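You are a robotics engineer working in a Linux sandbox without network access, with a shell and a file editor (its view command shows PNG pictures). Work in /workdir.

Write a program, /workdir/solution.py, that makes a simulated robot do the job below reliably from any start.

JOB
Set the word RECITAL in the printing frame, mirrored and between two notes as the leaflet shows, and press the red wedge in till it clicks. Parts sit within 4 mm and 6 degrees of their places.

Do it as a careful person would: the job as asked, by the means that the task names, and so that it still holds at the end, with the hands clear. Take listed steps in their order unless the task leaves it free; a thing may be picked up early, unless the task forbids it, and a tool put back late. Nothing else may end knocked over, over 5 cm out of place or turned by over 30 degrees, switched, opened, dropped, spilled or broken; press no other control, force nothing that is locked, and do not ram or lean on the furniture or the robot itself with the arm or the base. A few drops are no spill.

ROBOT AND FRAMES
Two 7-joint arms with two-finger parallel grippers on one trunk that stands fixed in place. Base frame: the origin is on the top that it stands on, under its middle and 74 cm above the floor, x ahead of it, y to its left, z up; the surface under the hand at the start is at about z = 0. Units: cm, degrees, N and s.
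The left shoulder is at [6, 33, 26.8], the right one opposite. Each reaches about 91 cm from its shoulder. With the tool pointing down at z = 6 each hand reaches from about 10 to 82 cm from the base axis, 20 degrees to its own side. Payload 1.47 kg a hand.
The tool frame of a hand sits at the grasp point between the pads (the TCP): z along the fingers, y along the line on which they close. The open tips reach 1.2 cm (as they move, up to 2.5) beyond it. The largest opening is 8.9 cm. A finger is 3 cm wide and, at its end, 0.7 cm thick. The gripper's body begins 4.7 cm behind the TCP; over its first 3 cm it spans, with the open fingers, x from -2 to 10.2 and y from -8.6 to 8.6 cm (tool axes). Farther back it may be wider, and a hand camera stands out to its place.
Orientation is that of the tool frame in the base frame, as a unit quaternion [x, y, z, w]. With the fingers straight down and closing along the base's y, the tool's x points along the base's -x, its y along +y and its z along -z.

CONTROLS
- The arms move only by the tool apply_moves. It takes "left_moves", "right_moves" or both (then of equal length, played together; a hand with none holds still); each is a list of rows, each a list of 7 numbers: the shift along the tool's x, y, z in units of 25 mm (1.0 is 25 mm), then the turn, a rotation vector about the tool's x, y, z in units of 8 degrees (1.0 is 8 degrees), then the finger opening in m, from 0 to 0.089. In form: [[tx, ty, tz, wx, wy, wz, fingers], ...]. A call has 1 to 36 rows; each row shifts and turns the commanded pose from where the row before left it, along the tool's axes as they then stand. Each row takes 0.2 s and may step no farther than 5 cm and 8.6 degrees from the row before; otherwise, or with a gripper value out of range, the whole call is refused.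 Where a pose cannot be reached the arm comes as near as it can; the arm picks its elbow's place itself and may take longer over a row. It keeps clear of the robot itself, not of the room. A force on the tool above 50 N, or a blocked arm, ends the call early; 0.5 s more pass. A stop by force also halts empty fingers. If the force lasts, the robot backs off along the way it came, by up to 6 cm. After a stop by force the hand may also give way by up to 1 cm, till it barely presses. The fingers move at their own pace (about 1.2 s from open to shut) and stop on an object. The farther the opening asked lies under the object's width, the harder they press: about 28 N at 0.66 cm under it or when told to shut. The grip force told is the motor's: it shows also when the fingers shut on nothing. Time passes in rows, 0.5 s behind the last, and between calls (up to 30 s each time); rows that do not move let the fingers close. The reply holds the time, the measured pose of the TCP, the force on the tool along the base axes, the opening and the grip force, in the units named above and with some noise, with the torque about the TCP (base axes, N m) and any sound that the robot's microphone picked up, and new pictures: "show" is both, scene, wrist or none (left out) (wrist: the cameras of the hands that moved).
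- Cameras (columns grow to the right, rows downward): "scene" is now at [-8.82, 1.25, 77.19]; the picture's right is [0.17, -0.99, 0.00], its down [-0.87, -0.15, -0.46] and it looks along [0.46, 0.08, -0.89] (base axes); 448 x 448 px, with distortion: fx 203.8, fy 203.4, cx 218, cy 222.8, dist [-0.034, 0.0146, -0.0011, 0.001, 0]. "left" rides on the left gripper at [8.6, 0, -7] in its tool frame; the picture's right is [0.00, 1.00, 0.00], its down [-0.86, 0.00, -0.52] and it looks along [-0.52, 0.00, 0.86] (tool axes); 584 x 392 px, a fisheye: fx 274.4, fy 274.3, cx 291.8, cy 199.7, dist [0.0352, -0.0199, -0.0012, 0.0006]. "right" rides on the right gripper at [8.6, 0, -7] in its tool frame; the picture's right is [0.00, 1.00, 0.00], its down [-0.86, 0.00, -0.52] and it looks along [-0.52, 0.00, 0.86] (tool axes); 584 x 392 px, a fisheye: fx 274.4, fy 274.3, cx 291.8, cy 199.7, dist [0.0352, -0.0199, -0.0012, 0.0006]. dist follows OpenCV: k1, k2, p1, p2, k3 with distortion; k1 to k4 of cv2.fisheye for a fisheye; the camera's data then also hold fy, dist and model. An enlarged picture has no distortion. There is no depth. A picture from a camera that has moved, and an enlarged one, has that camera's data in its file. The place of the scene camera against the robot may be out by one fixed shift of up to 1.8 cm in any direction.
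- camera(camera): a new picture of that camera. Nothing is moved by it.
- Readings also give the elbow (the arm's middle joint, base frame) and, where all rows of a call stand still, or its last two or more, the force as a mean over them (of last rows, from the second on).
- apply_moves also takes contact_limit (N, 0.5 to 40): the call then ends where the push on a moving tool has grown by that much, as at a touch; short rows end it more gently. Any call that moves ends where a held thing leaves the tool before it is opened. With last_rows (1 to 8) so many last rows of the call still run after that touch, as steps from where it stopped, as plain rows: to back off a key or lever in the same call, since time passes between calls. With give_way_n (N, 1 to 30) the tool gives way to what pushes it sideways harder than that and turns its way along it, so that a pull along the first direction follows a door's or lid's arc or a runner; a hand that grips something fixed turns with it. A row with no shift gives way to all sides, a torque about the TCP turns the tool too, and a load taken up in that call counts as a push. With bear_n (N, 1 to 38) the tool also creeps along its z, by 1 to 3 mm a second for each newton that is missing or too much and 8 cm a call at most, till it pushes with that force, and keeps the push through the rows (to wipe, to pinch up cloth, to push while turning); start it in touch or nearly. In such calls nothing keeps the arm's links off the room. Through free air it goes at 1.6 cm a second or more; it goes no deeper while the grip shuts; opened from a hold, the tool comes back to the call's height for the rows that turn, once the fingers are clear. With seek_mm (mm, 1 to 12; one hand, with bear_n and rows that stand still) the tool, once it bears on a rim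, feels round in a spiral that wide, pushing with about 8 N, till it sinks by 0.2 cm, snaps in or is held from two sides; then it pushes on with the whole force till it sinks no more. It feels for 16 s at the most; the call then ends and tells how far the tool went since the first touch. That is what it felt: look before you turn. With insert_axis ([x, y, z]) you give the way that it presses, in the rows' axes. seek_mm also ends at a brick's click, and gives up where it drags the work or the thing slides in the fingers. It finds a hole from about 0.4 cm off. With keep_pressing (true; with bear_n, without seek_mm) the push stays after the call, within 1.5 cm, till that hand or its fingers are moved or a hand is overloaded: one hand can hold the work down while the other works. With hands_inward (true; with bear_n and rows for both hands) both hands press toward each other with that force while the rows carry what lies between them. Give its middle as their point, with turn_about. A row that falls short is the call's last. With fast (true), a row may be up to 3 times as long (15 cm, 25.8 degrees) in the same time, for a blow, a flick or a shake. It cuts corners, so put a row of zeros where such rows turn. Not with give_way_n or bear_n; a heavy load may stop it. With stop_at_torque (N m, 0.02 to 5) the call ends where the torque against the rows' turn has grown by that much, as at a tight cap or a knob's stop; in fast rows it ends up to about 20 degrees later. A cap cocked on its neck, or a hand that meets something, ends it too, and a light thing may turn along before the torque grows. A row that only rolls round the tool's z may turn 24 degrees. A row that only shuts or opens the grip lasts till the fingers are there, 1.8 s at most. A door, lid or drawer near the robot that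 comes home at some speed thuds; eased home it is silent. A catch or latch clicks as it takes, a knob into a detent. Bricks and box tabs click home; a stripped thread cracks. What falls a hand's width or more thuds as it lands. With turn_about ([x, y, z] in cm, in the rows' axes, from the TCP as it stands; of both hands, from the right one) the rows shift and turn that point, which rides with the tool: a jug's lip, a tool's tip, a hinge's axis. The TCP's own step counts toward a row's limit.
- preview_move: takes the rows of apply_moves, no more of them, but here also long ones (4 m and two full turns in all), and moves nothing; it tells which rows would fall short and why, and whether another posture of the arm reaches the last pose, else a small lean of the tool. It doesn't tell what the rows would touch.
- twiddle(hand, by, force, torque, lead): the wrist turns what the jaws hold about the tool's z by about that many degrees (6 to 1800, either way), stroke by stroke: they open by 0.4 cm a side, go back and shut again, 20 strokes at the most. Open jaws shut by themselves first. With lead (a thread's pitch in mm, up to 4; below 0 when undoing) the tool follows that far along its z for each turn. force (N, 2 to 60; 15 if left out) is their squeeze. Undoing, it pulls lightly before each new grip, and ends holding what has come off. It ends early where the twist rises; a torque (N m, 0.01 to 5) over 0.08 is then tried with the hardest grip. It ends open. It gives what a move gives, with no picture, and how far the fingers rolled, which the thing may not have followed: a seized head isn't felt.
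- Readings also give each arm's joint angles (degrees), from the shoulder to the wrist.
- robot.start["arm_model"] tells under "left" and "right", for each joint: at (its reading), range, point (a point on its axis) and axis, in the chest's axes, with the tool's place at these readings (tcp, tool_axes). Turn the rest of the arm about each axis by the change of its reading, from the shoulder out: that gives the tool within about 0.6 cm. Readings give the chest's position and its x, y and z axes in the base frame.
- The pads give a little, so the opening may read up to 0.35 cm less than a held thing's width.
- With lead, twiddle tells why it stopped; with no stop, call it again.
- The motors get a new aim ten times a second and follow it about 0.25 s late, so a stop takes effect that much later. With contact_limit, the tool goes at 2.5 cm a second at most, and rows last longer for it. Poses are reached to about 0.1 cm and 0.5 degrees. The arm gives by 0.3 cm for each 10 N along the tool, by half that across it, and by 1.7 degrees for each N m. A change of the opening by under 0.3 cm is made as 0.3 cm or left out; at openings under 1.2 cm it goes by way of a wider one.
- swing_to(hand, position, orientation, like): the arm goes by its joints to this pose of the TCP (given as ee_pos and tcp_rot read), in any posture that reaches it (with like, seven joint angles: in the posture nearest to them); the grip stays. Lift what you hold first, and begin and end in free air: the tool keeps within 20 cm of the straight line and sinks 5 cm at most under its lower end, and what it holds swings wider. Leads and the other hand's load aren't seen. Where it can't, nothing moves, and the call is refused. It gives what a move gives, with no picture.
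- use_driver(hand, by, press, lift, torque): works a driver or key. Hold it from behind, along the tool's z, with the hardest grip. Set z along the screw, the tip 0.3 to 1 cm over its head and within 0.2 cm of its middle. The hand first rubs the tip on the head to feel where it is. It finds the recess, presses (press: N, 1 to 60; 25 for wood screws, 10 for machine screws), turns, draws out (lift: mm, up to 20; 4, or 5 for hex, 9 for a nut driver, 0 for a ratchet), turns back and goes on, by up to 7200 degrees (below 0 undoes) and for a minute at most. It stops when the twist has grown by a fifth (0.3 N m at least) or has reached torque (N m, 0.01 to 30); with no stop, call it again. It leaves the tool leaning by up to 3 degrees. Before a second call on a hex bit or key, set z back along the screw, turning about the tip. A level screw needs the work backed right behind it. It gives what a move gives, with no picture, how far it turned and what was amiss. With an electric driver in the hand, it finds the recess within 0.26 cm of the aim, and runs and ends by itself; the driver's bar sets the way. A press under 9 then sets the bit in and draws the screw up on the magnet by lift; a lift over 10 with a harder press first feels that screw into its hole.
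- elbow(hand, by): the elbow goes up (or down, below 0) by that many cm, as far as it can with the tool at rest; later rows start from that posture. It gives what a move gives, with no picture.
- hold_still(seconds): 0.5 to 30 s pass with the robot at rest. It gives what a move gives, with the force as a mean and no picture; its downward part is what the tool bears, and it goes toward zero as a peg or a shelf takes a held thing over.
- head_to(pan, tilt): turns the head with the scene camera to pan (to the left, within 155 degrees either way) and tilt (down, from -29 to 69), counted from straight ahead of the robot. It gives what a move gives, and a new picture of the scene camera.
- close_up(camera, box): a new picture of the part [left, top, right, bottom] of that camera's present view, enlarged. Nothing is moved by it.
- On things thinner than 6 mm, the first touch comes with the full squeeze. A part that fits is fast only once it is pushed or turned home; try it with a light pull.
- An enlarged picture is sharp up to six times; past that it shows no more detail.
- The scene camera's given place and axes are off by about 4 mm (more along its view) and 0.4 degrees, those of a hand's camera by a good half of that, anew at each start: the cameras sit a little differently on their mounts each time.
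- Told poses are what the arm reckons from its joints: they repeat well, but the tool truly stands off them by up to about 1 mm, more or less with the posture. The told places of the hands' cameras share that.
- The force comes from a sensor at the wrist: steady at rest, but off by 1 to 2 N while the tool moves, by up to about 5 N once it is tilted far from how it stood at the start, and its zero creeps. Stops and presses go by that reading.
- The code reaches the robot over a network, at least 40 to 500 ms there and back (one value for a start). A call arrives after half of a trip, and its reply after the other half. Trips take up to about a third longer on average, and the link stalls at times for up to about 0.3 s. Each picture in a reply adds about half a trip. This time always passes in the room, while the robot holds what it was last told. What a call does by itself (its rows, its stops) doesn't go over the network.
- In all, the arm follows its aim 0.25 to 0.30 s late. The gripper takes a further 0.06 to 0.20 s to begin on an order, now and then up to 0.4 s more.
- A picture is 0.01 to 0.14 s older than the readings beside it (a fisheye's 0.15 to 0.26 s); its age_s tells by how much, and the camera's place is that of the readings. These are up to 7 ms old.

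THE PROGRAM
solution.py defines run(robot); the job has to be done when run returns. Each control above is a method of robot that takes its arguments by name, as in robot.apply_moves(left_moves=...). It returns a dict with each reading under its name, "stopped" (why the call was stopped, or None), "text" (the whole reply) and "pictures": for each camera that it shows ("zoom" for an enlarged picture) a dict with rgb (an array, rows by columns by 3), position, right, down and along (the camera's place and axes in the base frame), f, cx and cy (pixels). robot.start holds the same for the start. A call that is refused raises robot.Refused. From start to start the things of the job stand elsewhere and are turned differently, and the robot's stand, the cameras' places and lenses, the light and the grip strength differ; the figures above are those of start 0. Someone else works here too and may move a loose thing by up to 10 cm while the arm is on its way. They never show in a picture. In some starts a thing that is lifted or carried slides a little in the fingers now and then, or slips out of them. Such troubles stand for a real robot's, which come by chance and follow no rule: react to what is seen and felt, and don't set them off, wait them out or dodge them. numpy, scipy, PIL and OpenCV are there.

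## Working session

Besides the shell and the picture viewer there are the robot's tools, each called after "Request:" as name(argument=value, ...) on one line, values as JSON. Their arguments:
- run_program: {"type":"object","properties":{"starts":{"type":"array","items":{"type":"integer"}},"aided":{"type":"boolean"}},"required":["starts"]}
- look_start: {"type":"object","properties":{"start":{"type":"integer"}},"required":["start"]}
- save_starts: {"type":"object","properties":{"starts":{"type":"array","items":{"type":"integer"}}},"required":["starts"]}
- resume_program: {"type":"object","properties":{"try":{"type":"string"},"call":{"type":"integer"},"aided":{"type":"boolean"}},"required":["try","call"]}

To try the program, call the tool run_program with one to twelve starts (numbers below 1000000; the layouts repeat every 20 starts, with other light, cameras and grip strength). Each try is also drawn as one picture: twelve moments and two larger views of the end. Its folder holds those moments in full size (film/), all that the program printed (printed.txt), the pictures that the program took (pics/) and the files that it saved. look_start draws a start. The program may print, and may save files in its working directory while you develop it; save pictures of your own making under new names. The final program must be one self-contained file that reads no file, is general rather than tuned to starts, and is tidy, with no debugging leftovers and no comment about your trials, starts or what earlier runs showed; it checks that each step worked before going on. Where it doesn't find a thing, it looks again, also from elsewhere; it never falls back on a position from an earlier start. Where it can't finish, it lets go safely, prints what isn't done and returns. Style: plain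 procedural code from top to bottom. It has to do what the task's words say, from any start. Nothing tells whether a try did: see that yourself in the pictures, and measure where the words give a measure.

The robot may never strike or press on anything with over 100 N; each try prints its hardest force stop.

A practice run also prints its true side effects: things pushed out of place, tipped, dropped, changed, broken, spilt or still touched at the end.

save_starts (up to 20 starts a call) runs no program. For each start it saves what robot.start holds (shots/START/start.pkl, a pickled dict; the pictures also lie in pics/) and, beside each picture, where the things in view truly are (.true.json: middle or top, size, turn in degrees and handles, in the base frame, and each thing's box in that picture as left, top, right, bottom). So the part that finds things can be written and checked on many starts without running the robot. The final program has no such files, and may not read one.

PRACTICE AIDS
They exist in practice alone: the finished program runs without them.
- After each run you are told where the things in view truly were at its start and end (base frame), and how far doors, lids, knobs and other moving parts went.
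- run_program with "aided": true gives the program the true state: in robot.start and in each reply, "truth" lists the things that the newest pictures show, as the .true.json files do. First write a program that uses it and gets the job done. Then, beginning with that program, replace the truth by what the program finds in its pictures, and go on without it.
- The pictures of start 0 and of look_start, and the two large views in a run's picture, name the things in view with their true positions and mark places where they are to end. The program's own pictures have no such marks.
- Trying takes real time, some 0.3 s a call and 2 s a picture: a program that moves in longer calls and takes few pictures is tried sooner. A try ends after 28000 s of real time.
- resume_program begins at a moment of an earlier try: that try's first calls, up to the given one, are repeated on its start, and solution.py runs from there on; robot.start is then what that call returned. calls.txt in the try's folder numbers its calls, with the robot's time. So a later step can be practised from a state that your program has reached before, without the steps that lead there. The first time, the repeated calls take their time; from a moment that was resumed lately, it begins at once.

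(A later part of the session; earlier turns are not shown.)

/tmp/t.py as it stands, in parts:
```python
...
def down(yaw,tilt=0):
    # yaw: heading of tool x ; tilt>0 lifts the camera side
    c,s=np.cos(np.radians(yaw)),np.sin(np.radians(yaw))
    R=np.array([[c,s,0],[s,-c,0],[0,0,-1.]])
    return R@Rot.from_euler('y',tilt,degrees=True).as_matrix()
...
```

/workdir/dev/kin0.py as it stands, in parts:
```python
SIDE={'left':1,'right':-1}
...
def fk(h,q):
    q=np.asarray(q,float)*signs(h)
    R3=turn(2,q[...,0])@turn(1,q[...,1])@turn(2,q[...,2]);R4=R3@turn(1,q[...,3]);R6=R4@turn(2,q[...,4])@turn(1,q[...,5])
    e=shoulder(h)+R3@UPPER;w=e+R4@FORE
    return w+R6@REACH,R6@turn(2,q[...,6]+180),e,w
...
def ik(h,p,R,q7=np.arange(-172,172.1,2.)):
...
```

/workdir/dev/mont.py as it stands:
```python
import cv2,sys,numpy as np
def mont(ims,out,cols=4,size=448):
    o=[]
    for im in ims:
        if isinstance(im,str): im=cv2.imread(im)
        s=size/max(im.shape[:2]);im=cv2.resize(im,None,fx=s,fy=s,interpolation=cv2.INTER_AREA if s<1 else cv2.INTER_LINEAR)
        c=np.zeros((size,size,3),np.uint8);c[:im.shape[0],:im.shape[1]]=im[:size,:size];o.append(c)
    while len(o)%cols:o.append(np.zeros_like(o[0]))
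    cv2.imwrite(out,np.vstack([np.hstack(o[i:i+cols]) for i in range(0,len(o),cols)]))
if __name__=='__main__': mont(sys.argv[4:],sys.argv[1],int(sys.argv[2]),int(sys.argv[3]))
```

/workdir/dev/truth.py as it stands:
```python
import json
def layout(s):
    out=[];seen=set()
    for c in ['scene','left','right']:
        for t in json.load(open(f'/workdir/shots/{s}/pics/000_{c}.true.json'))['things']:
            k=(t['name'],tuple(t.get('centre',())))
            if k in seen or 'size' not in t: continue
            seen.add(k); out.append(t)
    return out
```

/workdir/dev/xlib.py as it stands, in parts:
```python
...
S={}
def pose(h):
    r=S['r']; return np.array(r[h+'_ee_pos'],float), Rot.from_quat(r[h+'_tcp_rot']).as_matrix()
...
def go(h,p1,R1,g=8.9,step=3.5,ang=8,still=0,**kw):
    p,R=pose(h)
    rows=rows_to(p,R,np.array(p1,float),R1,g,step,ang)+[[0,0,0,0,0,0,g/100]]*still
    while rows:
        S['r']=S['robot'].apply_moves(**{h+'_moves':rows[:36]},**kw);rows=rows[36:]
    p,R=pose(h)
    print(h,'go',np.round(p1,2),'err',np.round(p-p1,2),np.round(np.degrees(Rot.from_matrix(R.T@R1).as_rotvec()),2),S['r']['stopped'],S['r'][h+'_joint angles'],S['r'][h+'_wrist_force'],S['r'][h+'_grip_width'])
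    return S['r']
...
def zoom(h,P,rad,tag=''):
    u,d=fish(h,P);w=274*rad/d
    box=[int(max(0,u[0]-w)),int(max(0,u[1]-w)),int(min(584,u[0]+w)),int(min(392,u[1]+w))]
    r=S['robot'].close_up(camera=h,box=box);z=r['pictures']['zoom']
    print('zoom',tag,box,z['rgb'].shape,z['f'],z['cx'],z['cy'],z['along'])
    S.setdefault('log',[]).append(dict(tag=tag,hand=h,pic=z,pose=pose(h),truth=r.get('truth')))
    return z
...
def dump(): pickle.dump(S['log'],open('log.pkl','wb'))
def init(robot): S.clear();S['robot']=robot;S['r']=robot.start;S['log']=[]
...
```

Request:
run_program(starts=[2])

```text
start 2: the program ran to its end; ended at 50 s after 34 calls; force stops 0; side effects: none; picture: runs/006_start2/film.png
truly, at the start (base frame, cm): printing frame middle [30.8, -2.7, 0.8], turned 179.0 degrees; music note block middle [39.0, 12.2, 1.8], turned -67.0 degrees; letter l block middle [22.5, -34.1, 1.8], turned 38.0 degrees; letter a block middle [40.3, 24.8, 1.8], turned 109.0 degrees; letter t block middle [16.2, 20.5, 1.2], turned 173.0 degrees; letter i block middle [34.5, 22.3, 1.8], turned -17.0 degrees; letter c block middle [42.3, -33.8, 1.8], turned 86.0 degrees; letter e block middle [39.8, -38.1, 1.8], turned -68.0 degrees; letter r block middle [27.1, 27.2, 1.8], turned 103.0 degrees; music note block middle [36.8, -21.8, 1.8], turned 95.0 degrees; red locking wedge middle [31.9, -22.5, 1.4], turned 55.0 degrees; type setting leaflet middle [60.2, -8.2, 13.3], turned -102.0 degrees; letter f block middle [33.5, 16.5, 1.8], turned -90.0 degrees; second type board middle [33.5, -30.5, 0.3], turned -90.0 degrees; first type board middle [33.5, 20.5, 0.3], turned -90.0 degrees; blue paint bottle middle [68.0, 23.1, 7.8], turned -68.0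 degrees
truly, at the end (base frame, cm): printing frame middle [30.8, -2.7, 0.8], turned 179.0 degrees; music note block middle [39.0, 12.2, 1.8], turned -67.0 degrees; letter l block middle [22.5, -34.1, 1.8], turned 38.0 degrees; letter a block middle [40.3, 24.8, 1.8], turned 109.0 degrees; letter t block middle [16.2, 20.5, 1.2], turned 173.0 degrees; letter i block middle [34.5, 22.3, 1.8], turned -17.0 degrees; letter c block middle [42.3, -33.8, 1.8], turned 86.0 degrees; letter e block middle [39.8, -38.1, 1.8], turned -68.0 degrees; letter r block middle [27.1, 27.2, 1.8], turned 103.0 degrees; music note block middle [36.8, -21.8, 1.8], turned 95.0 degrees; red locking wedge middle [31.9, -22.5, 1.4], turned 55.0 degrees; letter f block middle [33.5, 16.5, 1.8], turned -90.0 degrees; first type board middle [33.5, 20.5, 0.3], turned -90.0 degrees; second type board middle [33.5, -30.5, 0.3], turned -90.0 degrees; type setting leaflet middle [60.2, -8.2, 13.3], turned -102.0 degrees; yellow paint bottle middle [66.8, 31.3, 7.8], turned -82.0 degrees
ures']
swing [36, -20, 18] dt 1.8 maxdq 36 [ 20. -25.   3. 149.   2.  56.  22.] [ 19.4 -24.9   3.8 149.2   2.   55.7  21.6] err [ 0.01  0.02 -0.02] fk [-0.01 -0.04 -0.02] None ['stopped', 'text', 'clock', 'chest position', 'chest axes', 'head pan, tilt', 'pictures']
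REFUSED it found no way there; nothing moved
every row is in reach
right go [ 18.3 -39.6   6. ] err [2.76 2.9  1.89] [ 0.1   0.05 -7.69] None [33.7, -115.7, -71.2, 181.3, -70.7, 115.3, -9.3] [0.1, -0.1, -0.1] 4.61
right go [ 18.3 -39.6  12. ] err [ 0.77  0.78 -1.21] [-0.25  0.26 -2.46] None [29.0, -115.5, -57.0, 179.1, -57.3, 116.4, -21.4] [0.1, -0.1, -0.2] 4.61
swing [25, -5, 11] dt 2.9 maxdq 101 [ 56. -14.  -1. 153.  -0.  41. -44.] [ 55.5 -14.2   0.4 153.3   0.2  40.8 -44.2] err [-0.04  0.06  0.  ] fk [ 0.   -0.05 -0.01] None ['stopped', 'text', 'clock', 'chest position', 'chest axes', 'head pan, tilt', 'pictures']
right go [25.1 -5.   9. ] err [ 0.01 -0.11 -0.04] [ 0.09 -0.07 -0.02] None [55.2, -10.9, 0.4, 154.4, 0.1, 36.4, -44.5] [0.1, -0.2, 0.1] 4.61
right go [25.1  -4.95  9.  ] err [0.06 0.05 0.04] [ 0.09 -0.07 -0.02] None [55.3, -10.8, 0.5, 154.1, 0.1, 36.6, -44.3] [0.1, -0.2, -0.2] 4.61
right go [25.1  -4.95  8.95] err [-0.06  0.01  0.  ] [-0.12  0.4  -0.02] None [55.2, -10.5, 0.7, 153.9, -0.2, 37.0, -43.9] [0.1, -0.2, -0.1] 4.61
right go [25. -5.  9.] err [ 0.02 -0.06  0.06] [ 0.16  0.01 -0.02] None [55.2, -11.1, 0.5, 154.4, 0.2, 36.6, -44.3] [0.0, -0.1, -0.1] 4.61
right go [25. -5.  9.] err [ 0.05  0.05 -0.07] [-0.38 -0.28 -0.02] None [55.4, -10.6, 0.3, 154.1, 0.8, 36.6, -45.0] [-0.1, -0.1, -0.1] 4.61
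right go [25. -5.  9.] err [-0.08 -0.02  0.04] [ 0.09 -0.07  0.16] None [55.4, -11.1, 0.6, 154.5, 0.2, 36.6, -44.7] [-0.1, -0.2, -0.2] 4.61
right go [25. -5.  9.] err [0.02 0.05 0.  ] [ 0.    0.   -0.14] None [55.3, -10.9, 0.6, 154.3, 0.1, 36.5, -44.7] [-0.1, -0.2, -0.1] 4.61
right go [25. -5.  9.] err [ 0.01 -0.05 -0.02] [ 0.09 -0.07  0.13] None [55.3, -11.1, 0.5, 154.5, 0.1, 36.5, -45.3] [0.1, 0.0, 0.1] 4.61
right go [25. -5.  9.] err [0.03 0.06 0.  ] [-0.12  0.4  -0.05] None [55.2, -10.6, 0.7, 153.9, -0.2, 37.1, -44.4] [0.1, -0.2, 0.0] 4.61
[25.02 -4.95  9.  ] [0.639, 0.769, -0.003, 0.002]
[25.02 -4.95  9.  ] [0.639, 0.769, -0.003, 0.002]
[25.02 -4.95  9.  ] [0.639, 0.769, -0.003, 0.002]
[25.02 -4.95  9.  ] [0.639, 0.769, -0.003, 0.002]
[25.03 -4.95  9.  ] [0.639, 0.769, -0.003, 0.002]
[25.03 -4.95  9.  ] [0.639, 0.769, -0.003, 0.002]
[24.95 -4.81  9.01] [0.639, 0.769, -0.003, 0.002]
```

```bash
cd /workdir; f=runs/006_start2/printed.txt; grep -E "^swing|^REF" $f | cut -c1-190 | head; sed -n '20,28p' $f | cut -c1-200; python3 dev/mont.py v/z.png 3 584 runs/006_start2/pics/*zoom.png $(ls runs/006_start2/pics/*right.png | tail -n +2)  $(ls runs/006_start2/pics/*scene.png | tail -n +2)
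```

```text
swing [32, 33, 24] dt 3.7 maxdq 146 [ -0. -44.   0. 151.  -0.  73.  -0.] [-1.000e-01 -4.420e+01  1.000e-01  1.516e+02  0.000e+00  7.250e+01
swing [32, -33, 24] dt 3.5 maxdq 135 [  0. -44.  -0. 151.   0.  73.   0.] [ 0.000e+00 -4.420e+01  1.000e-01  1.515e+02 -1.000e-01  7.260e+01
swing [36, 14, 16] dt 2.3 maxdq 32 [ 31. -17.   1. 146.   0.  51.  32.] [ 30.3 -17.    2.  146.2   0.7  50.7  31.7] err [0.   0.   0.05] fk [ 0.03  0.   -0.03] None ['stopped', 'text', 'cloc
swing [36, -12, 14] dt 2.8 maxdq 98 [ 36. -18.  -8. 154.  26.  37.  98.] [ 36.4 -18.   -8.7 154.3  25.6  36.7  98.2] err [-0.02  0.01 -0.06] fk [ 0.01 -0.05  0.01] None ['stopped', 'text', '
swing [36, 14, 16] dt 3.1 maxdq 90 [ 31. -17.   1. 146.   0.  51. -58.] [ 31.9 -17.    0.4 146.3   0.2  50.6 -57.7] err [ 0.01 -0.01  0.01] fk [-0.    0.02 -0.04] None ['stopped', 'text', 'c
swing [32, 33, 24] dt 2.2 maxdq 58 [ -0. -44.   0. 151.  -0.  73.  -0.] [ 2.000e-01 -4.450e+01 -2.000e-01  1.517e+02 -1.000e-01  7.250e+01
swing [24, -18, 22] dt 1.7 maxdq 43 [ 41. -38. -21. 151.  13.  80.  58.] [ 39.8 -38.2 -20.7 151.6  13.7  79.5  57.7] err [ 0.05 -0.04  0.04] fk [-0.01  0.01 -0.03] None ['stopped', 'text', '
swing [36, -20, 18] dt 1.8 maxdq 36 [ 20. -25.   3. 149.   2.  56.  22.] [ 19.4 -24.9   3.8 149.2   2.   55.7  21.6] err [ 0.01  0.02 -0.02] fk [-0.01 -0.04 -0.02] None ['stopped', 'text', '
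REFUSED it found no way there; nothing moved
swing [25, -5, 11] dt 2.9 maxdq 101 [ 56. -14.  -1. 153.  -0.  41. -44.] [ 55.5 -14.2   0.4 153.3   0.2  40.8 -44.2] err [-0.04  0.06  0.  ] fk [ 0.   -0.05 -0.01] None ['stopped', 'text', '
chest position: [0.01, 0.0, 26.8]
chest axes: [[1.0, 0.0, 0.0], [0.0, 1.0, 0.0], [0.0, 0.0, 1.0]]
head pan, tilt: [-10.1, 59.1]
swing [32, -33, 24] dt 3.5 maxdq 135 [  0. -44.  -0. 151.   0.  73.   0.] [ 0.000e+00 -4.420e+01  1.000e-01  1.515e+02 -1.000e-01  7.260e+01
  2.000e-01] err [-0.02  0.01 -0.01] fk [ 0.01 -0.02  0.  ] None ['stopped', 'text', 'clock', 'chest position', 'chest axes', 'head pan, tilt', 'pictures']
swing [36, 14, 16] dt 2.3 maxdq 32 [ 31. -17.   1. 146.   0.  51.  32.] [ 30.3 -17.    2.  146.2   0.7  50.7  31.7] err [0.   0.   0.05] fk [ 0.03  0.   -0.03] None ['stopped', 'text', 'clock', 'chest
left go [36 14 16] err [ 0.01 -0.02 -0.09] [ 0.   -0.11 -0.11] None [30.3, -16.9, 2.1, 146.3, 0.7, 50.5, 31.7] [0.1, -0.1, 0.2] 4.56
swing [36, -12, 14] dt 2.8 maxdq 98 [ 36. -18.  -8. 154.  26.  37.  98.] [ 36.4 -18.   -8.7 154.3  25.6  36.7  98.2] err [-0.02  0.01 -0.06] fk [ 0.01 -0.05  0.01] None ['stopped', 'text', 'clock', 'c
zoom side [177, 324, 355, 392] (584, 584, 3) 719.9 383.4 -204.1 [-2.000e-04  7.776e-01 -6.289e-01]
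```

View /workdir/v/z.png

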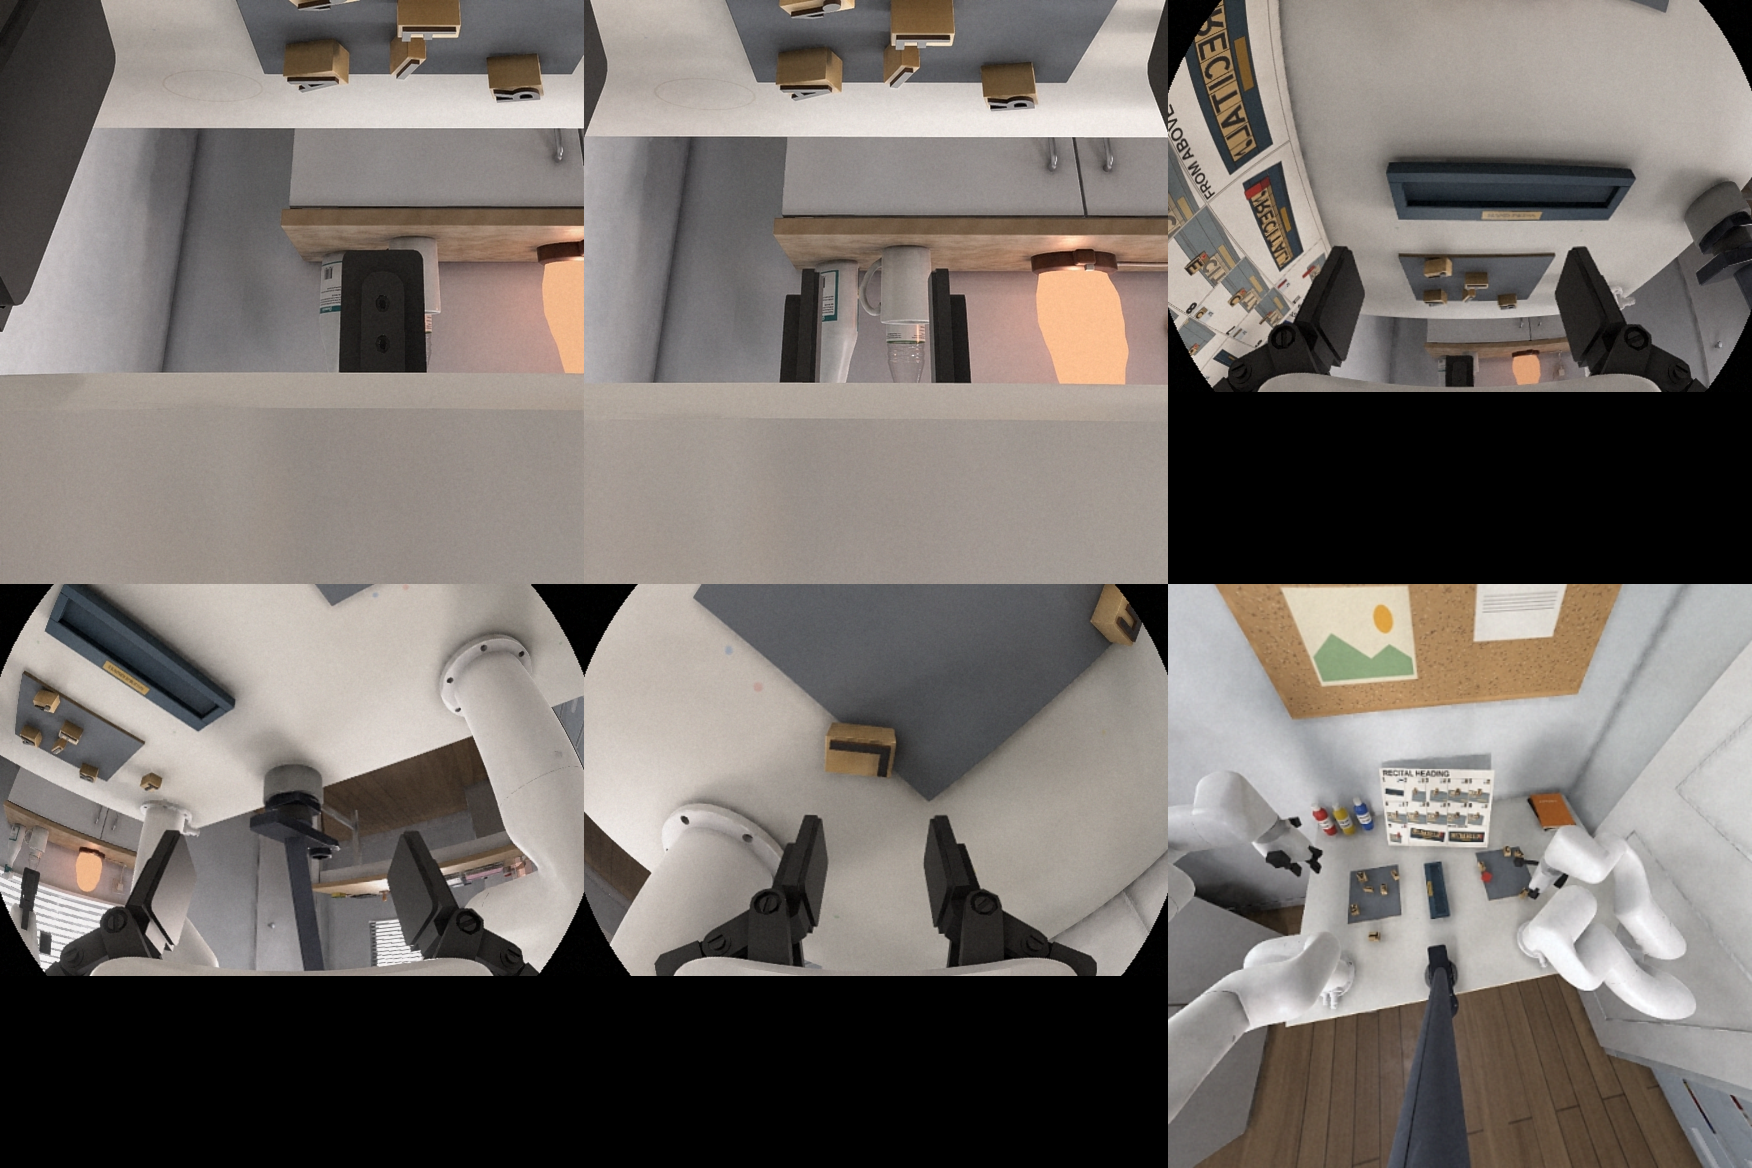

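```bash
cd /workdir; cat dev/xlib.py dev/kin0.py > /tmp/t.py; cat >> /tmp/t.py <<'EOF'
np.set_printoptions(linewidth=200,suppress=True)
for p,yaw in (([18.3,-39.6,4],52),([18.3,-39.6,11],52),([22,-33.4,4],0)):
    Q=ik('right',np.array(p),down(yaw),np.arange(-170,171,20.));P,R,E,W=fk('right',Q)
    print(p)
    o=np.argsort(Q[:,6])
    for i in o:
        if E[i,2]>20 and Q[i,1]<0: print(Q[i].round(0),E[i].round(0),W[i].round(0))
EOF
python3 /tmp/t.py
```

```text
[18.3, -39.6, 4]
[  66.  -57.  -71.  176.  112.  -58. -170.] [  1. -57.  44.] [ 22. -33.  29.]
[-123.  -56.   70.  176. -112.  -57.   10.] [ 23. -16.  45.] [ 15. -46.  29.]
[-110.  -32.   60.  172. -130.  -37.   30.] [ 15. -22.  53.] [ 17. -47.  29.]
[ -96.  -21.   51.  169. -145.  -30.   50.] [ 11. -26.  55.] [ 20. -47.  29.]
[ -78.  -14.   39.  166. -159.  -26.   70.] [  9. -29.  56.] [ 22. -46.  29.]
[ 22. -14. -39. 166. 159. -26. 130.] [  4. -37.  56.] [ 26. -39.  29.]
[ 40. -21. -51. 169. 145. -30. 150.] [  3. -41.  55.] [ 25. -37.  29.]
[ 54. -33. -60. 172. 130. -37. 170.] [  2. -47.  53.] [ 24. -35.  29.]
[18.3, -39.6, 11]
[  69.  -76.  -56.  172.  126.  -81. -170.] [  0. -60.  37.] [ 22. -33.  36.]
[-125.  -75.   56.  172. -126.  -80.   10.] [ 25. -13.  37.] [ 15. -46.  36.]
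[-108.  -53.   49.  168. -136.  -62.   30.] [ 17. -14.  47.] [ 17. -47.  36.]
[ -90.  -39.   40.  165. -148.  -51.   50.] [ 10. -18.  52.] [ 20. -47.  36.]
[ -69.  -30.   28.  163. -161.  -45.   70.] [  5. -22.  55.] [ 22. -46.  36.]
[ 13. -30. -28. 163. 161. -45. 130.] [ -4. -38.  55.] [ 26. -39.  36.]
[ 34. -39. -41. 165. 148. -51. 150.] [ -5. -45.  52.] [ 25. -37.  36.]
[ 52. -54. -49. 168. 136. -62. 170.] [ -4. -52.  47.] [ 24. -35.  36.]
[22, -33.4, 4]
[  32.   -7.  -29.  161.  172.  -25. -170.] [  8. -35.  56.] [ 29. -32.  29.]
[  62.  -13.  -54.  163.  157.  -27. -150.] [  8. -38.  56.] [ 29. -30.  29.]
[  77.  -21.  -62.  165.  142.  -31. -130.] [  9. -42.  55.] [ 27. -28.  29.]
[  87.  -34.  -68.  168.  126.  -39. -110.] [ 10. -48.  52.] [ 25. -26.  29.]
[ 98. -65. -77. 173. 106. -67. -90.] [ 15. -58.  40.] [ 22. -26.  29.]
[ -99.  -57.   75.  172. -110.  -60.   90.] [ 15. -10.  44.] [ 22. -41.  29.]
[ -88.  -31.   67.  168. -128.  -38.  110.] [ 10. -19.  53.] [ 25. -41.  29.]
[ -78.  -19.   61.  165. -144.  -30.  130.] [  9. -25.  55.] [ 27. -39.  29.]
[ -62.  -12.   52.  162. -159.  -26.  150.] [  8. -29.  56.] [ 29. -37.  29.]
```

```bash
cd /workdir; cat > dev/e4.py <<'EOF'
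def swq(h,q1,seg=60):
    q0=np.array(S['r'][h+'_joint angles']);q1=np.array(q1,float)
    n=int(np.ceil(abs(q1-q0).max()/seg))
    for k in range(1,n+1):
        q=q0+(q1-q0)*k/n;p,R,_,_=fk(h,q);t0=S['r']['clock']
        try:
            S['r']=S['robot'].swing_to(hand=h,position=p.tolist(),orientation=Rot.from_matrix(R).as_quat().tolist(),like=q.tolist())
        except S['robot'].Refused as e:
            print('REFUSED',e,q.round(0),p.round(0));return False
        print('  sw dt %.1f'%(S['r']['clock']-t0),p.round(0),(np.array(S['r'][h+'_joint angles'])-q).round(0),S['r']['stopped'])
    return True
def near(h,p,R,like):
    Q=ik(h,np.array(p,float),R);q=Q[np.argmin(((Q-like)**2).sum(1))];print('to',p,q.round(0));return q
def run(robot):
    np.set_printoptions(linewidth=200,suppress=True)
    init(robot)
    for h in SIDE:
        p,R=pose(h);go(h,[p[0]-2,p[1],38],R)
        swq(h,[0,-35,0,110,0,125,0],90)
    r=robot.camera(camera='scene')
    for h in SIDE: robot.camera(camera=h)
    # gripper pictures
    swq('left',near('left',[34,8,14],down(0),[30,-20,0,148,0,50,30]),90)
    go('left',[34,8,14],down(0),4.6,still=5)
    swq('right',near('right',[34,-20,26],down(-90,-35),[30,-20,0,148,0,50,120]),90)
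    zoom('right',[37,8,21],13,'side');S['log'][-1]['pose']=pose('left')
    swq('left',near('left',[34,8,14],down(-90),[30,-20,0,148,0,50,-60]),90)
    zoom('right',[34,8,21],13,'front');S['log'][-1]['pose']=pose('left')
    swq('left',[0,-35,0,110,0,125,0],90)
    swq('right',near('right',[32,-30,14],down(0),[0,-40,0,150,0,60,0]),90)
    for p,yaw,like in (([18.3,-39.6,11],52,[13,-30,-28,163,161,-45,130]),([18.3,-39.6,11],232,[13,-30,-28,163,161,-45,-50]),([22,-33.4,11],0,[62,-13,-54,163,157,-27,-150]),([25,-5,11],100,[62,-13,-20,140,160,-40,130])):
        if swq('right',near('right',p,down(yaw),like)):
            print(robot.preview_move(right_moves=[[0,0,2.8,0,0,0,0.05]])['text'])
            go('right',[p[0],p[1],6],down(yaw),4.6,show='scene')
            go('right',p,down(yaw),4.6)
    dump()
EOF
cat dev/xlib.py dev/kin0.py dev/e4.py > solution.py
```

```text
(no output)
```

Request:
run_program(starts=[2])

```text
start 2: the program ran to its end; ended at 57 s after 38 calls; force stops 0; side effects: none; picture: runs/007_start2/film.png
truly, at the start (base frame, cm): printing frame middle [30.8, -2.7, 0.8], turned 179.0 degrees; music note block middle [39.0, 12.2, 1.8], turned -67.0 degrees; letter l block middle [22.5, -34.1, 1.8], turned 38.0 degrees; letter a block middle [40.3, 24.8, 1.8], turned 109.0 degrees; letter t block middle [16.2, 20.5, 1.2], turned 173.0 degrees; letter i block middle [34.5, 22.3, 1.8], turned -17.0 degrees; letter c block middle [42.3, -33.8, 1.8], turned 86.0 degrees; letter e block middle [39.8, -38.1, 1.8], turned -68.0 degrees; letter r block middle [27.1, 27.2, 1.8], turned 103.0 degrees; music note block middle [36.8, -21.8, 1.8], turned 95.0 degrees; red locking wedge middle [31.9, -22.5, 1.4], turned 55.0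 degrees; type setting leaflet middle [60.2, -8.2, 13.3], turned -102.0 degrees; letter f block middle [33.5, 16.5, 1.8], turned -90.0 degrees; second type board middle [33.5, -30.5, 0.3], turned -90.0 degrees; first type board middle [33.5, 20.5, 0.3], turned -90.0 degrees; blue paint bottle middle [68.0, 23.1, 7.8], turned -68.0 degrees
truly, at the end (base frame, cm): printing frame middle [30.8, -2.7, 0.8], turned 179.0 degrees; music note block middle [39.0, 12.2, 1.8], turned -67.0 degrees; letter l block middle [22.5, -34.1, 1.8], turned 38.0 degrees; letter a block middle [40.3, 24.8, 1.8], turned 109.0 degrees; letter t block middle [16.2, 20.5, 1.2], turned 173.0 degrees; letter i block middle [34.5, 22.3, 1.8], turned -17.0 degrees; letter c block middle [42.3, -33.8, 1.8], turned 86.0 degrees; letter e block middle [39.8, -38.1, 1.8], turned -68.0 degrees; letter r block middle [27.1, 27.2, 1.8], turned 103.0 degrees; music note block middle [36.8, -21.8, 1.8], turned 95.0 degrees; red locking wedge middle [31.9, -22.5, 1.4], turned 55.0 degrees; letter f block middle [33.5, 16.5, 1.8], turned -90.0 degrees; second type board middle [33.5, -30.5, 0.3], turned -90.0 degrees; first type board middle [33.5, 20.5, 0.3], turned -90.0 degrees; type setting leaflet middle [60.2, -8.2, 13.3], turned -102.0 degrees
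truly, parts that move: closet door slides from 0 (shut) to 880 (open) mm: 880 at the start, 880 to 880 on the way, 880 at the end
46.8, 39.3] [-0.3, 0.3, -0.2] 4.56
to [34, -20, 26] [ 33. -44. -26. 153.  18.  62.  94.]
  sw dt 1.8 [ 31. -27.  35.] [-0.  0.  0. -0.  0.  0. -0.] None
  sw dt 1.8 [ 34. -20.  26.] [-3.  1.  2. -0.  2.  1. -2.] None
zoom side [180, 185, 360, 365] (584, 584, 3) 748.3 367.7 42.0 [-0.0002  0.9115 -0.4113]
to [34, 8, 14] [ 33. -11.   9. 144.   2.  47. -50.]
  sw dt 2.8 [34.  8. 14.] [ 1.  0. -1.  0. -0. -0.  0.] None
zoom front [202, 185, 382, 365] (584, 584, 3) 758.3 291.1 44.5 [-0.0003  0.9116 -0.4113]
  sw dt 2.7 [23. 33. 44.] [ 0.  0. -0.  0.  0.  0.  0.] None
to [32, -30, 14] [  3. -37.   4. 164.   3.  53.   4.]
  sw dt 2.6 [ 32. -30.  14.] [-0.  0.  0.  0. -0. -0.  0.] None
to [18.3, -39.6, 11] [ 13. -30. -28. 163. 161. -45. 130.]
  sw dt 1.9 [ 45. -31.  21.] [-1.  0.  1. -0.  1.  1. -1.] None
  sw dt 1.9 [ 39. -47.  17.] [-1. -0.  0.  0. -1.  1.  1.] None
REFUSED it found no way there; nothing moved [ 13. -30. -28. 163. 161. -45. 130.] [ 18. -40.  11.]
to [18.3, -39.6, 11] [ 13. -30. -28. 163. 161. -45. -50.]
  sw dt 1.9 [ 32. -48.  14.] [ 0. -0. -0.  0. -0.  0. -0.] None
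  sw dt 1.8 [ 25. -45.  11.] [ 1. -0. -0.  0. -1. -0.  1.] None
REFUSED it found no way there; nothing moved [ 13. -30. -28. 163. 161. -45. -50.] [ 18. -40.  11.]
to [22, -33.4, 11] [  53.  -29.  -39.  160.  155.  -46. -144.]
  sw dt 1.9 [ 25. -41.  11.] [ 1. -0. -1.  0. -1. -0.  1.] None
  sw dt 1.8 [ 24. -37.  11.] [ 2. -1. -1.  0. -1. -1.  1.] None
  sw dt 1.8 [ 22. -33.  11.] [ 2. -1. -1.  0. -1. -1.  2.] None
every row is in reach
right go [ 22.  -33.4   6. ] err [ 0.01 -0.03  0.03] [0.11 0.   0.  ] None [60.9, -19.4, -49.4, 162.7, 152.6, -33.3, -143.4] [0.0, 0.0, 0.0] 4.61
right go [ 22.  -33.4  11. ] err [-0.04 -0.03 -0.01] [-0.11  0.11  0.  ] None [56.7, -30.7, -41.7, 160.4, 152.6, -47.0, -141.2] [0.0, -0.1, -0.6] 4.61
to [25, -5, 11] [ 31.  14.  29. 122. 170. -46. 146.]
  sw dt 2.0 [ 26. -31.  14.] [-0. -0.  0.  0. -0.  0.  0.] None
  sw dt 2.0 [ 29. -27.  15.] [-1.  0.  1. -0.  1.  0. -1.] None
  sw dt 2.0 [ 30. -20.  14.] [ 1.  0. -1. -0. -0. -0.  0.] None
  sw dt 2.0 [ 29. -13.  13.] [-1.  0.  2. -0. -1. -0.  1.] None
  sw dt 2.0 [25. -5. 11.] [ 1.  0. -1. -0.  0. -0. -0.] None
every row is in reach
right go [25 -5  6] err [-0.05  0.07 -0.02] [ 0.1  -0.24  0.14] None [34.5, 19.8, 26.2, 124.3, 166.2, -38.3, 150.0] [0.0, -0.1, -0.1] 4.61
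right go [25 -5 11] err [ 0.   -0.06  0.  ] [ 0.24  0.1  -0.34] None [31.5, 14.1, 28.4, 122.2, 170.4, -45.7, 146.2] [0.2, -0.2, -0.7] 4.61
```

```bash
cd /workdir; python3 - <<'EOF'
import pickle,numpy as np,cv2
L=pickle.load(open('/workdir/runs/007_start2/log.pkl','rb'))
def rect(pic,o,ex,ey,w,h,s):
    K=np.array([[pic['f'],0,pic['cx']],[0,pic['f'],pic['cy']],[0,0,1]]);R=np.array([pic['right'],pic['down'],pic['along']])
    o=np.array(o)-ex*w/2+ey*h/2
    H=K@R@np.column_stack([ex/s,-ey/s,o-pic['position']])
    im=cv2.warpPerspective(pic['rgb'],H,(int(w*s),int(h*s)),flags=cv2.WARP_INVERSE_MAP|cv2.INTER_LINEAR)
    for k in range(0,int(w*s),s*2): im[:,k]=(0,255,0) if k==w*s//2 else im[:,k]//2+np.array([0,0,120],np.uint8)
    for k in range(0,int(h*s),s*2): im[k]=(0,255,0) if k==h*s//2+8*s else im[k]//2+np.array([0,0,120],np.uint8)
    return im
ims=[rect(l['pic'],l['pose'][0]+[0,0,8],np.array([1.,0,0]),np.array([0,0,1.]),28,24,24) for l in L]
cv2.imwrite('/workdir/v/r.png',np.hstack(ims)[:,:,::-1])
EOF
python3 dev/mont.py v/z.png 3 584 $(ls runs/007_start2/pics/*.png | grep -v -E "000_|zoom")
```

```text
(no output)
```

View /workdir/v/r.png

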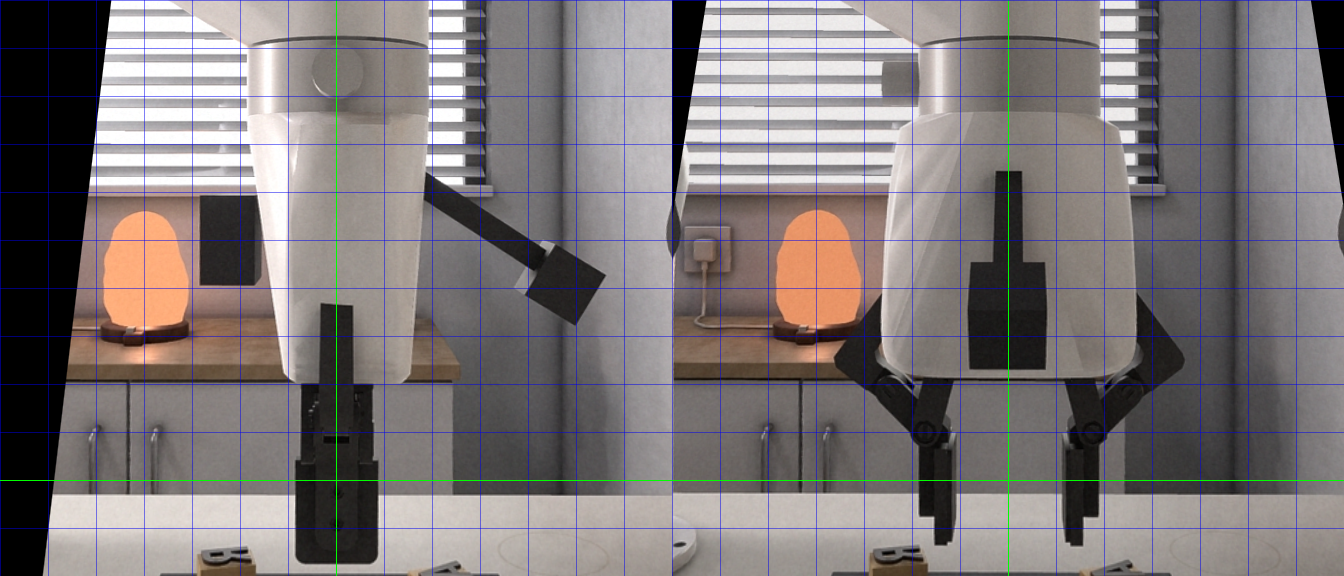

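View /workdir/v/z.png

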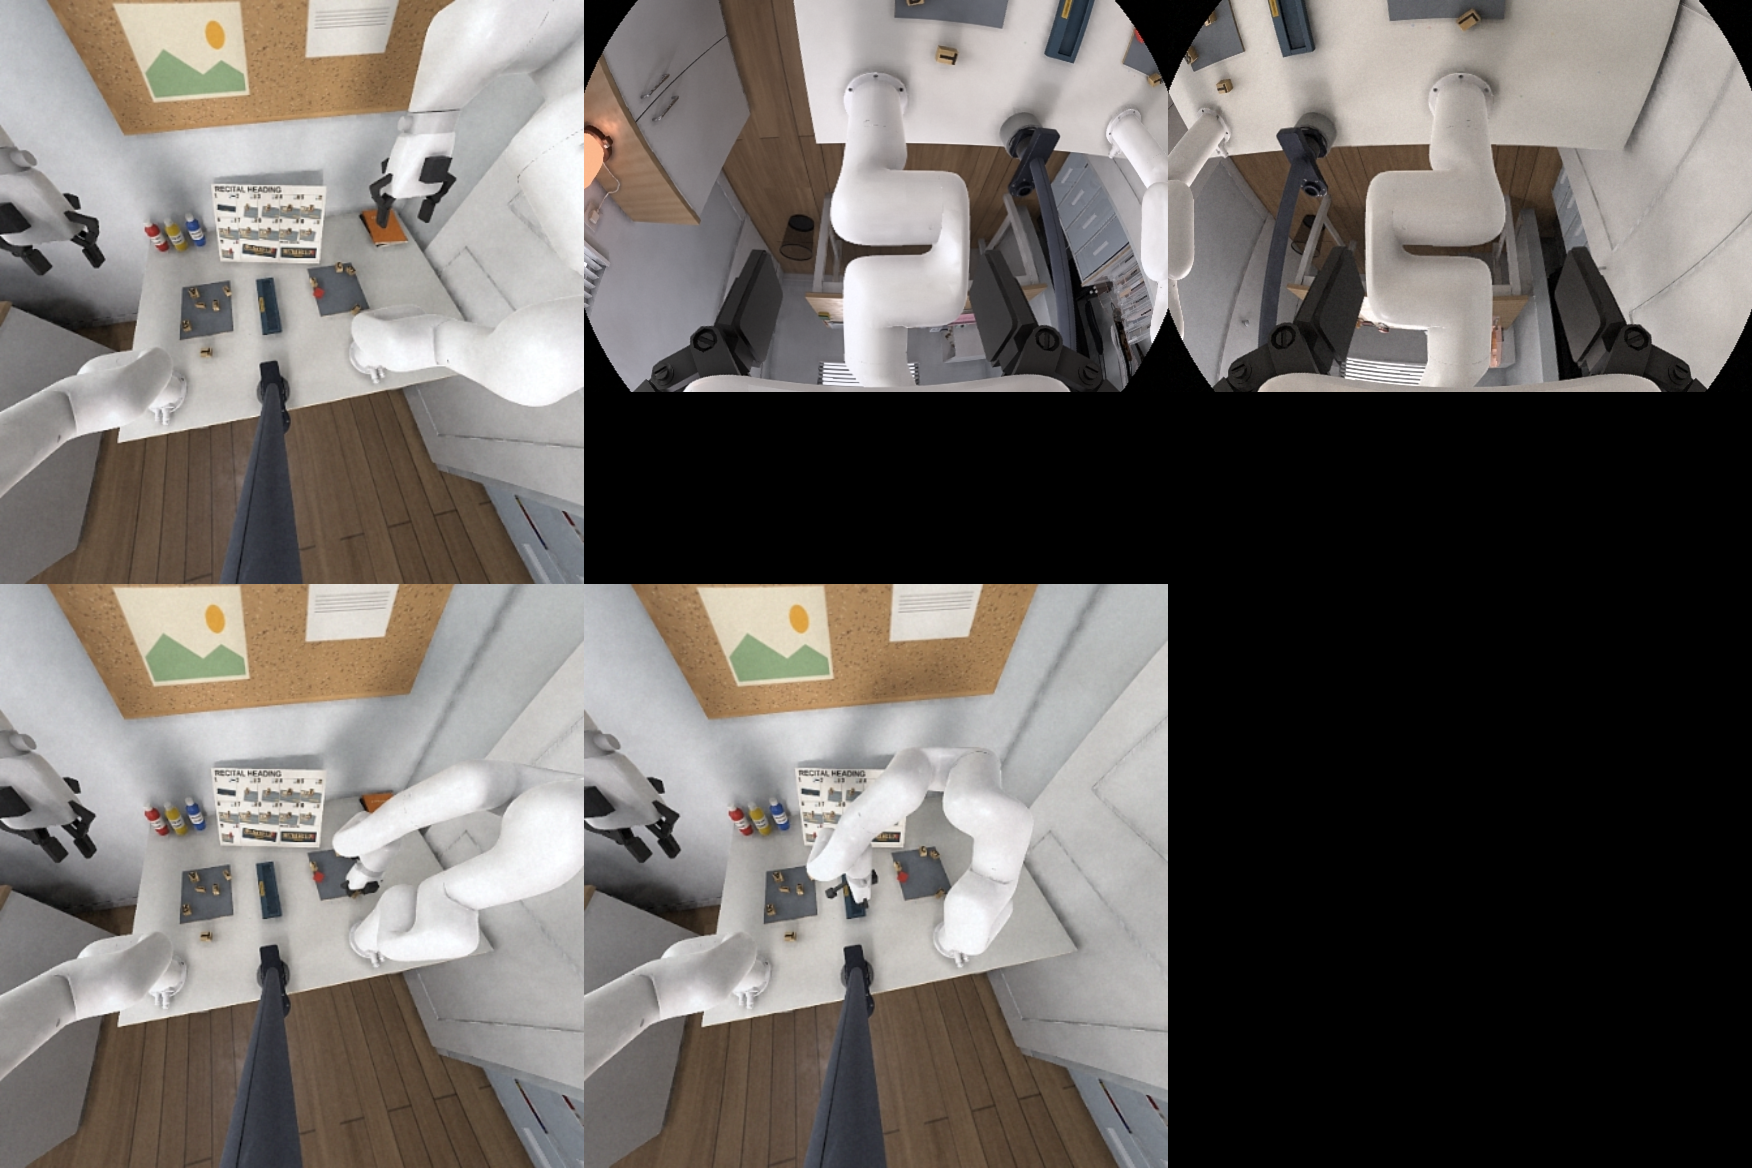

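```bash
cd /workdir; python3 - <<'EOF'
import pickle,numpy as np,cv2,sys
sys.path.insert(0,'dev')
from truth import layout
L=pickle.load(open('/workdir/runs/005_start2/log.pkl','rb'))
def rect(pic,o,ex,ey,w,h,s):
    K=np.array([[pic['f'],0,pic['cx']],[0,pic['f'],pic['cy']],[0,0,1]]);R=np.array([pic['right'],pic['down'],pic['along']])
    o=np.array(o)-ex*w/2+ey*h/2
    H=K@R@np.column_stack([ex/s,-ey/s,o-pic['position']])
    return cv2.warpPerspective(pic['rgb'],H,(int(w*s),int(h*s)),flags=cv2.WARP_INVERSE_MAP|cv2.INTER_LINEAR)
ims=[]
for l in L:
    if 'top' not in l['tag']: continue
    n=l['tag'][:-4];t=[t for t in layout(2) if n in t['name']][0]
    a=np.radians(t['yaw']);ex=np.array([np.cos(a),np.sin(a),0]);ey=np.array([-np.sin(a),np.cos(a),0])
    c=np.array(t['centre']);c[2]=t['foot_top_z'][1]
    im=rect(l['pic'],c,ex,ey,3.8,4.4,100)
    f=im.astype(float);w=(f[...,1]-f[...,2])/(f[...,1]+f[...,2]+30)
    m=((w<0.045)&(f.sum(2)<330)).astype(np.uint8)
    m=cv2.morphologyEx(m,cv2.MORPH_OPEN,np.ones((7,7)))
    n_,lab,st,ce=cv2.connectedComponentsWithStats(m)
    k=max([i for i in range(1,n_) if st[i,0]>2 and st[i,1]>2 and st[i,0]+st[i,2]<378 and st[i,1]+st[i,3]<438] or [0],key=lambda i:st[i,4])
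    if k:
        g=(lab==k).astype(np.uint8);cs,_=cv2.findContours(g,cv2.RETR_CCOMP,cv2.CHAIN_APPROX_NONE)
        x,y,ww,hh=st[k,:4];cx,cy=x+ww/2-.5,y+hh/2-.5
        print(n,'size',ww,hh,'ctr',cx-190,220-cy)
        for c_ in cs:
            p=cv2.approxPolyDP(c_,2.2,True)[:,0]
            print('   ',[(int(round(u-cx)),int(round(cy-v))) for u,v in p]);cv2.polylines(im,[p],True,(0,255,0))
    im[::50]=im[::50]//2+np.uint8([0,0,120]);im[:,40::50]=im[:,40::50]//2+np.uint8([0,0,120])
    ims.append(im)
ims.append(ims[0]*0)
cv2.imwrite('/workdir/v/r.png',np.vstack([np.hstack(ims[:5]),np.hstack(ims[5:])])[:,:,::-1])
EOF
```

```text
letter c size 185 289 ctr -10.0 9.0
    [(-35, 144), (-71, 126), (-91, 103), (-92, 95), (-64, 72), (-58, 72), (-42, 90), (-24, 99), (-3, 99), (11, 91), (20, 78), (29, 72), (34, 55), (43, 53), (38, 52), (47, 0), (43, -35), (30, -68), (19, -83), (0, -98), (-14, -101), (-30, -98), (-39, -93), (-57, -73), (-63, -73), (-91, -96), (-91, -103), (-70, -127), (-37, -143), (8, -144), (42, -125), (74, -83), (88, -45), (92, -10), (88, 44), (75, 79), (71, 80), (70, 90), (43, 124), (7, 143)]
    [(57, -56)]
    [(81, -12)]
    [(61, 47)]
    [(47, 51)]
    [(59, 62)]
    [(69, 66)]
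    [(2, 124)]
letter e size 176 291 ctr 5.5 -10.0
    [(-88, 144), (-88, 101), (26, 102), (44, 98), (44, 27), (-54, 26), (-56, -14), (-50, -18), (-18, -18), (-16, -14), (-14, -18), (40, -18), (42, -11), (46, -23), (46, -45), (44, -99), (-86, -101), (-86, -144), (-2, -144), (0, -140), (2, -145), (42, -144), (56, -140), (58, -144), (86, -143), (86, -26), (84, -21), (86, -20), (86, 144)]
    [(-24, -134)]
    [(-8, -130)]
    [(-12, -120)]
    [(54, -117)]
    [(-6, -116)]
    [(14, -114)]
    [(14, -113)]
    [(-4, -108)]
    [(70, -63)]
    [(52, -62)]
    [(76, 6)]
    [(38, 12)]
    [(52, 48)]
    [(32, 109)]
    [(-54, 130)]
letter l size 164 293 ctr -18.5 6.0
    [(80, 145), (44, 146), (42, -97), (34, -101), (-82, -100), (-82, -144), (80, -145)]
    [(12, -126)]
letter a size 234 289 ctr -4.5 27.0
    [(-30, 144), (-116, -143), (-60, -143), (-46, -91), (-42, -86), (44, -87), (62, -143), (116, -144), (112, -118), (34, 142)]
    [(0, 64), (20, 7), (32, -41), (30, -45), (-30, -43)]
letter f size 144 290 ctr 5.5 -21.5
    [(-72, 144), (-72, 100), (26, 100), (36, 96), (36, 28), (-46, 26), (-46, -18), (36, -20), (38, -144), (70, -144), (72, 144)]
letter i size 50 289 ctr -21.5 -10.0
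    [(-22, 143), (-24, -143), (22, -144), (24, 143)]
letter r size 201 290 ctr 8.0 17.5
    [(-43, 136), (-75, 112), (-85, 98), (-94, 76), (-96, 48), (-88, 20), (-75, 0), (-43, -26), (-100, -138), (-100, -144), (-47, -144), (12, -32), (23, -32), (48, -32), (50, -36), (51, -144), (100, -142), (99, 144), (-8, 144)]
    [(-38, 82), (-28, 92), (-12, 98), (48, 100), (50, 16), (-1, 14), (-28, 22), (-43, 38), (-47, 52), (-47, 64)]
letter t size 222 292 ctr 23.5 -11.5
    [(-110, 144), (-110, 98), (-28, 96), (-26, -146), (26, -146), (28, 96), (110, 100), (110, 144)]
music size 128 287 ctr -4.5 -23.0
    [(-18, 143), (-18, 131), (-62, 55), (-64, -6), (-52, -6), (-44, 42), (-24, 66), (-18, 68), (-16, -100), (-8, -121), (4, -134), (22, -143), (46, -141), (58, -128), (64, -112), (62, -92), (56, -75), (42, -58), (24, -48), (0, -47), (0, 142)]
```

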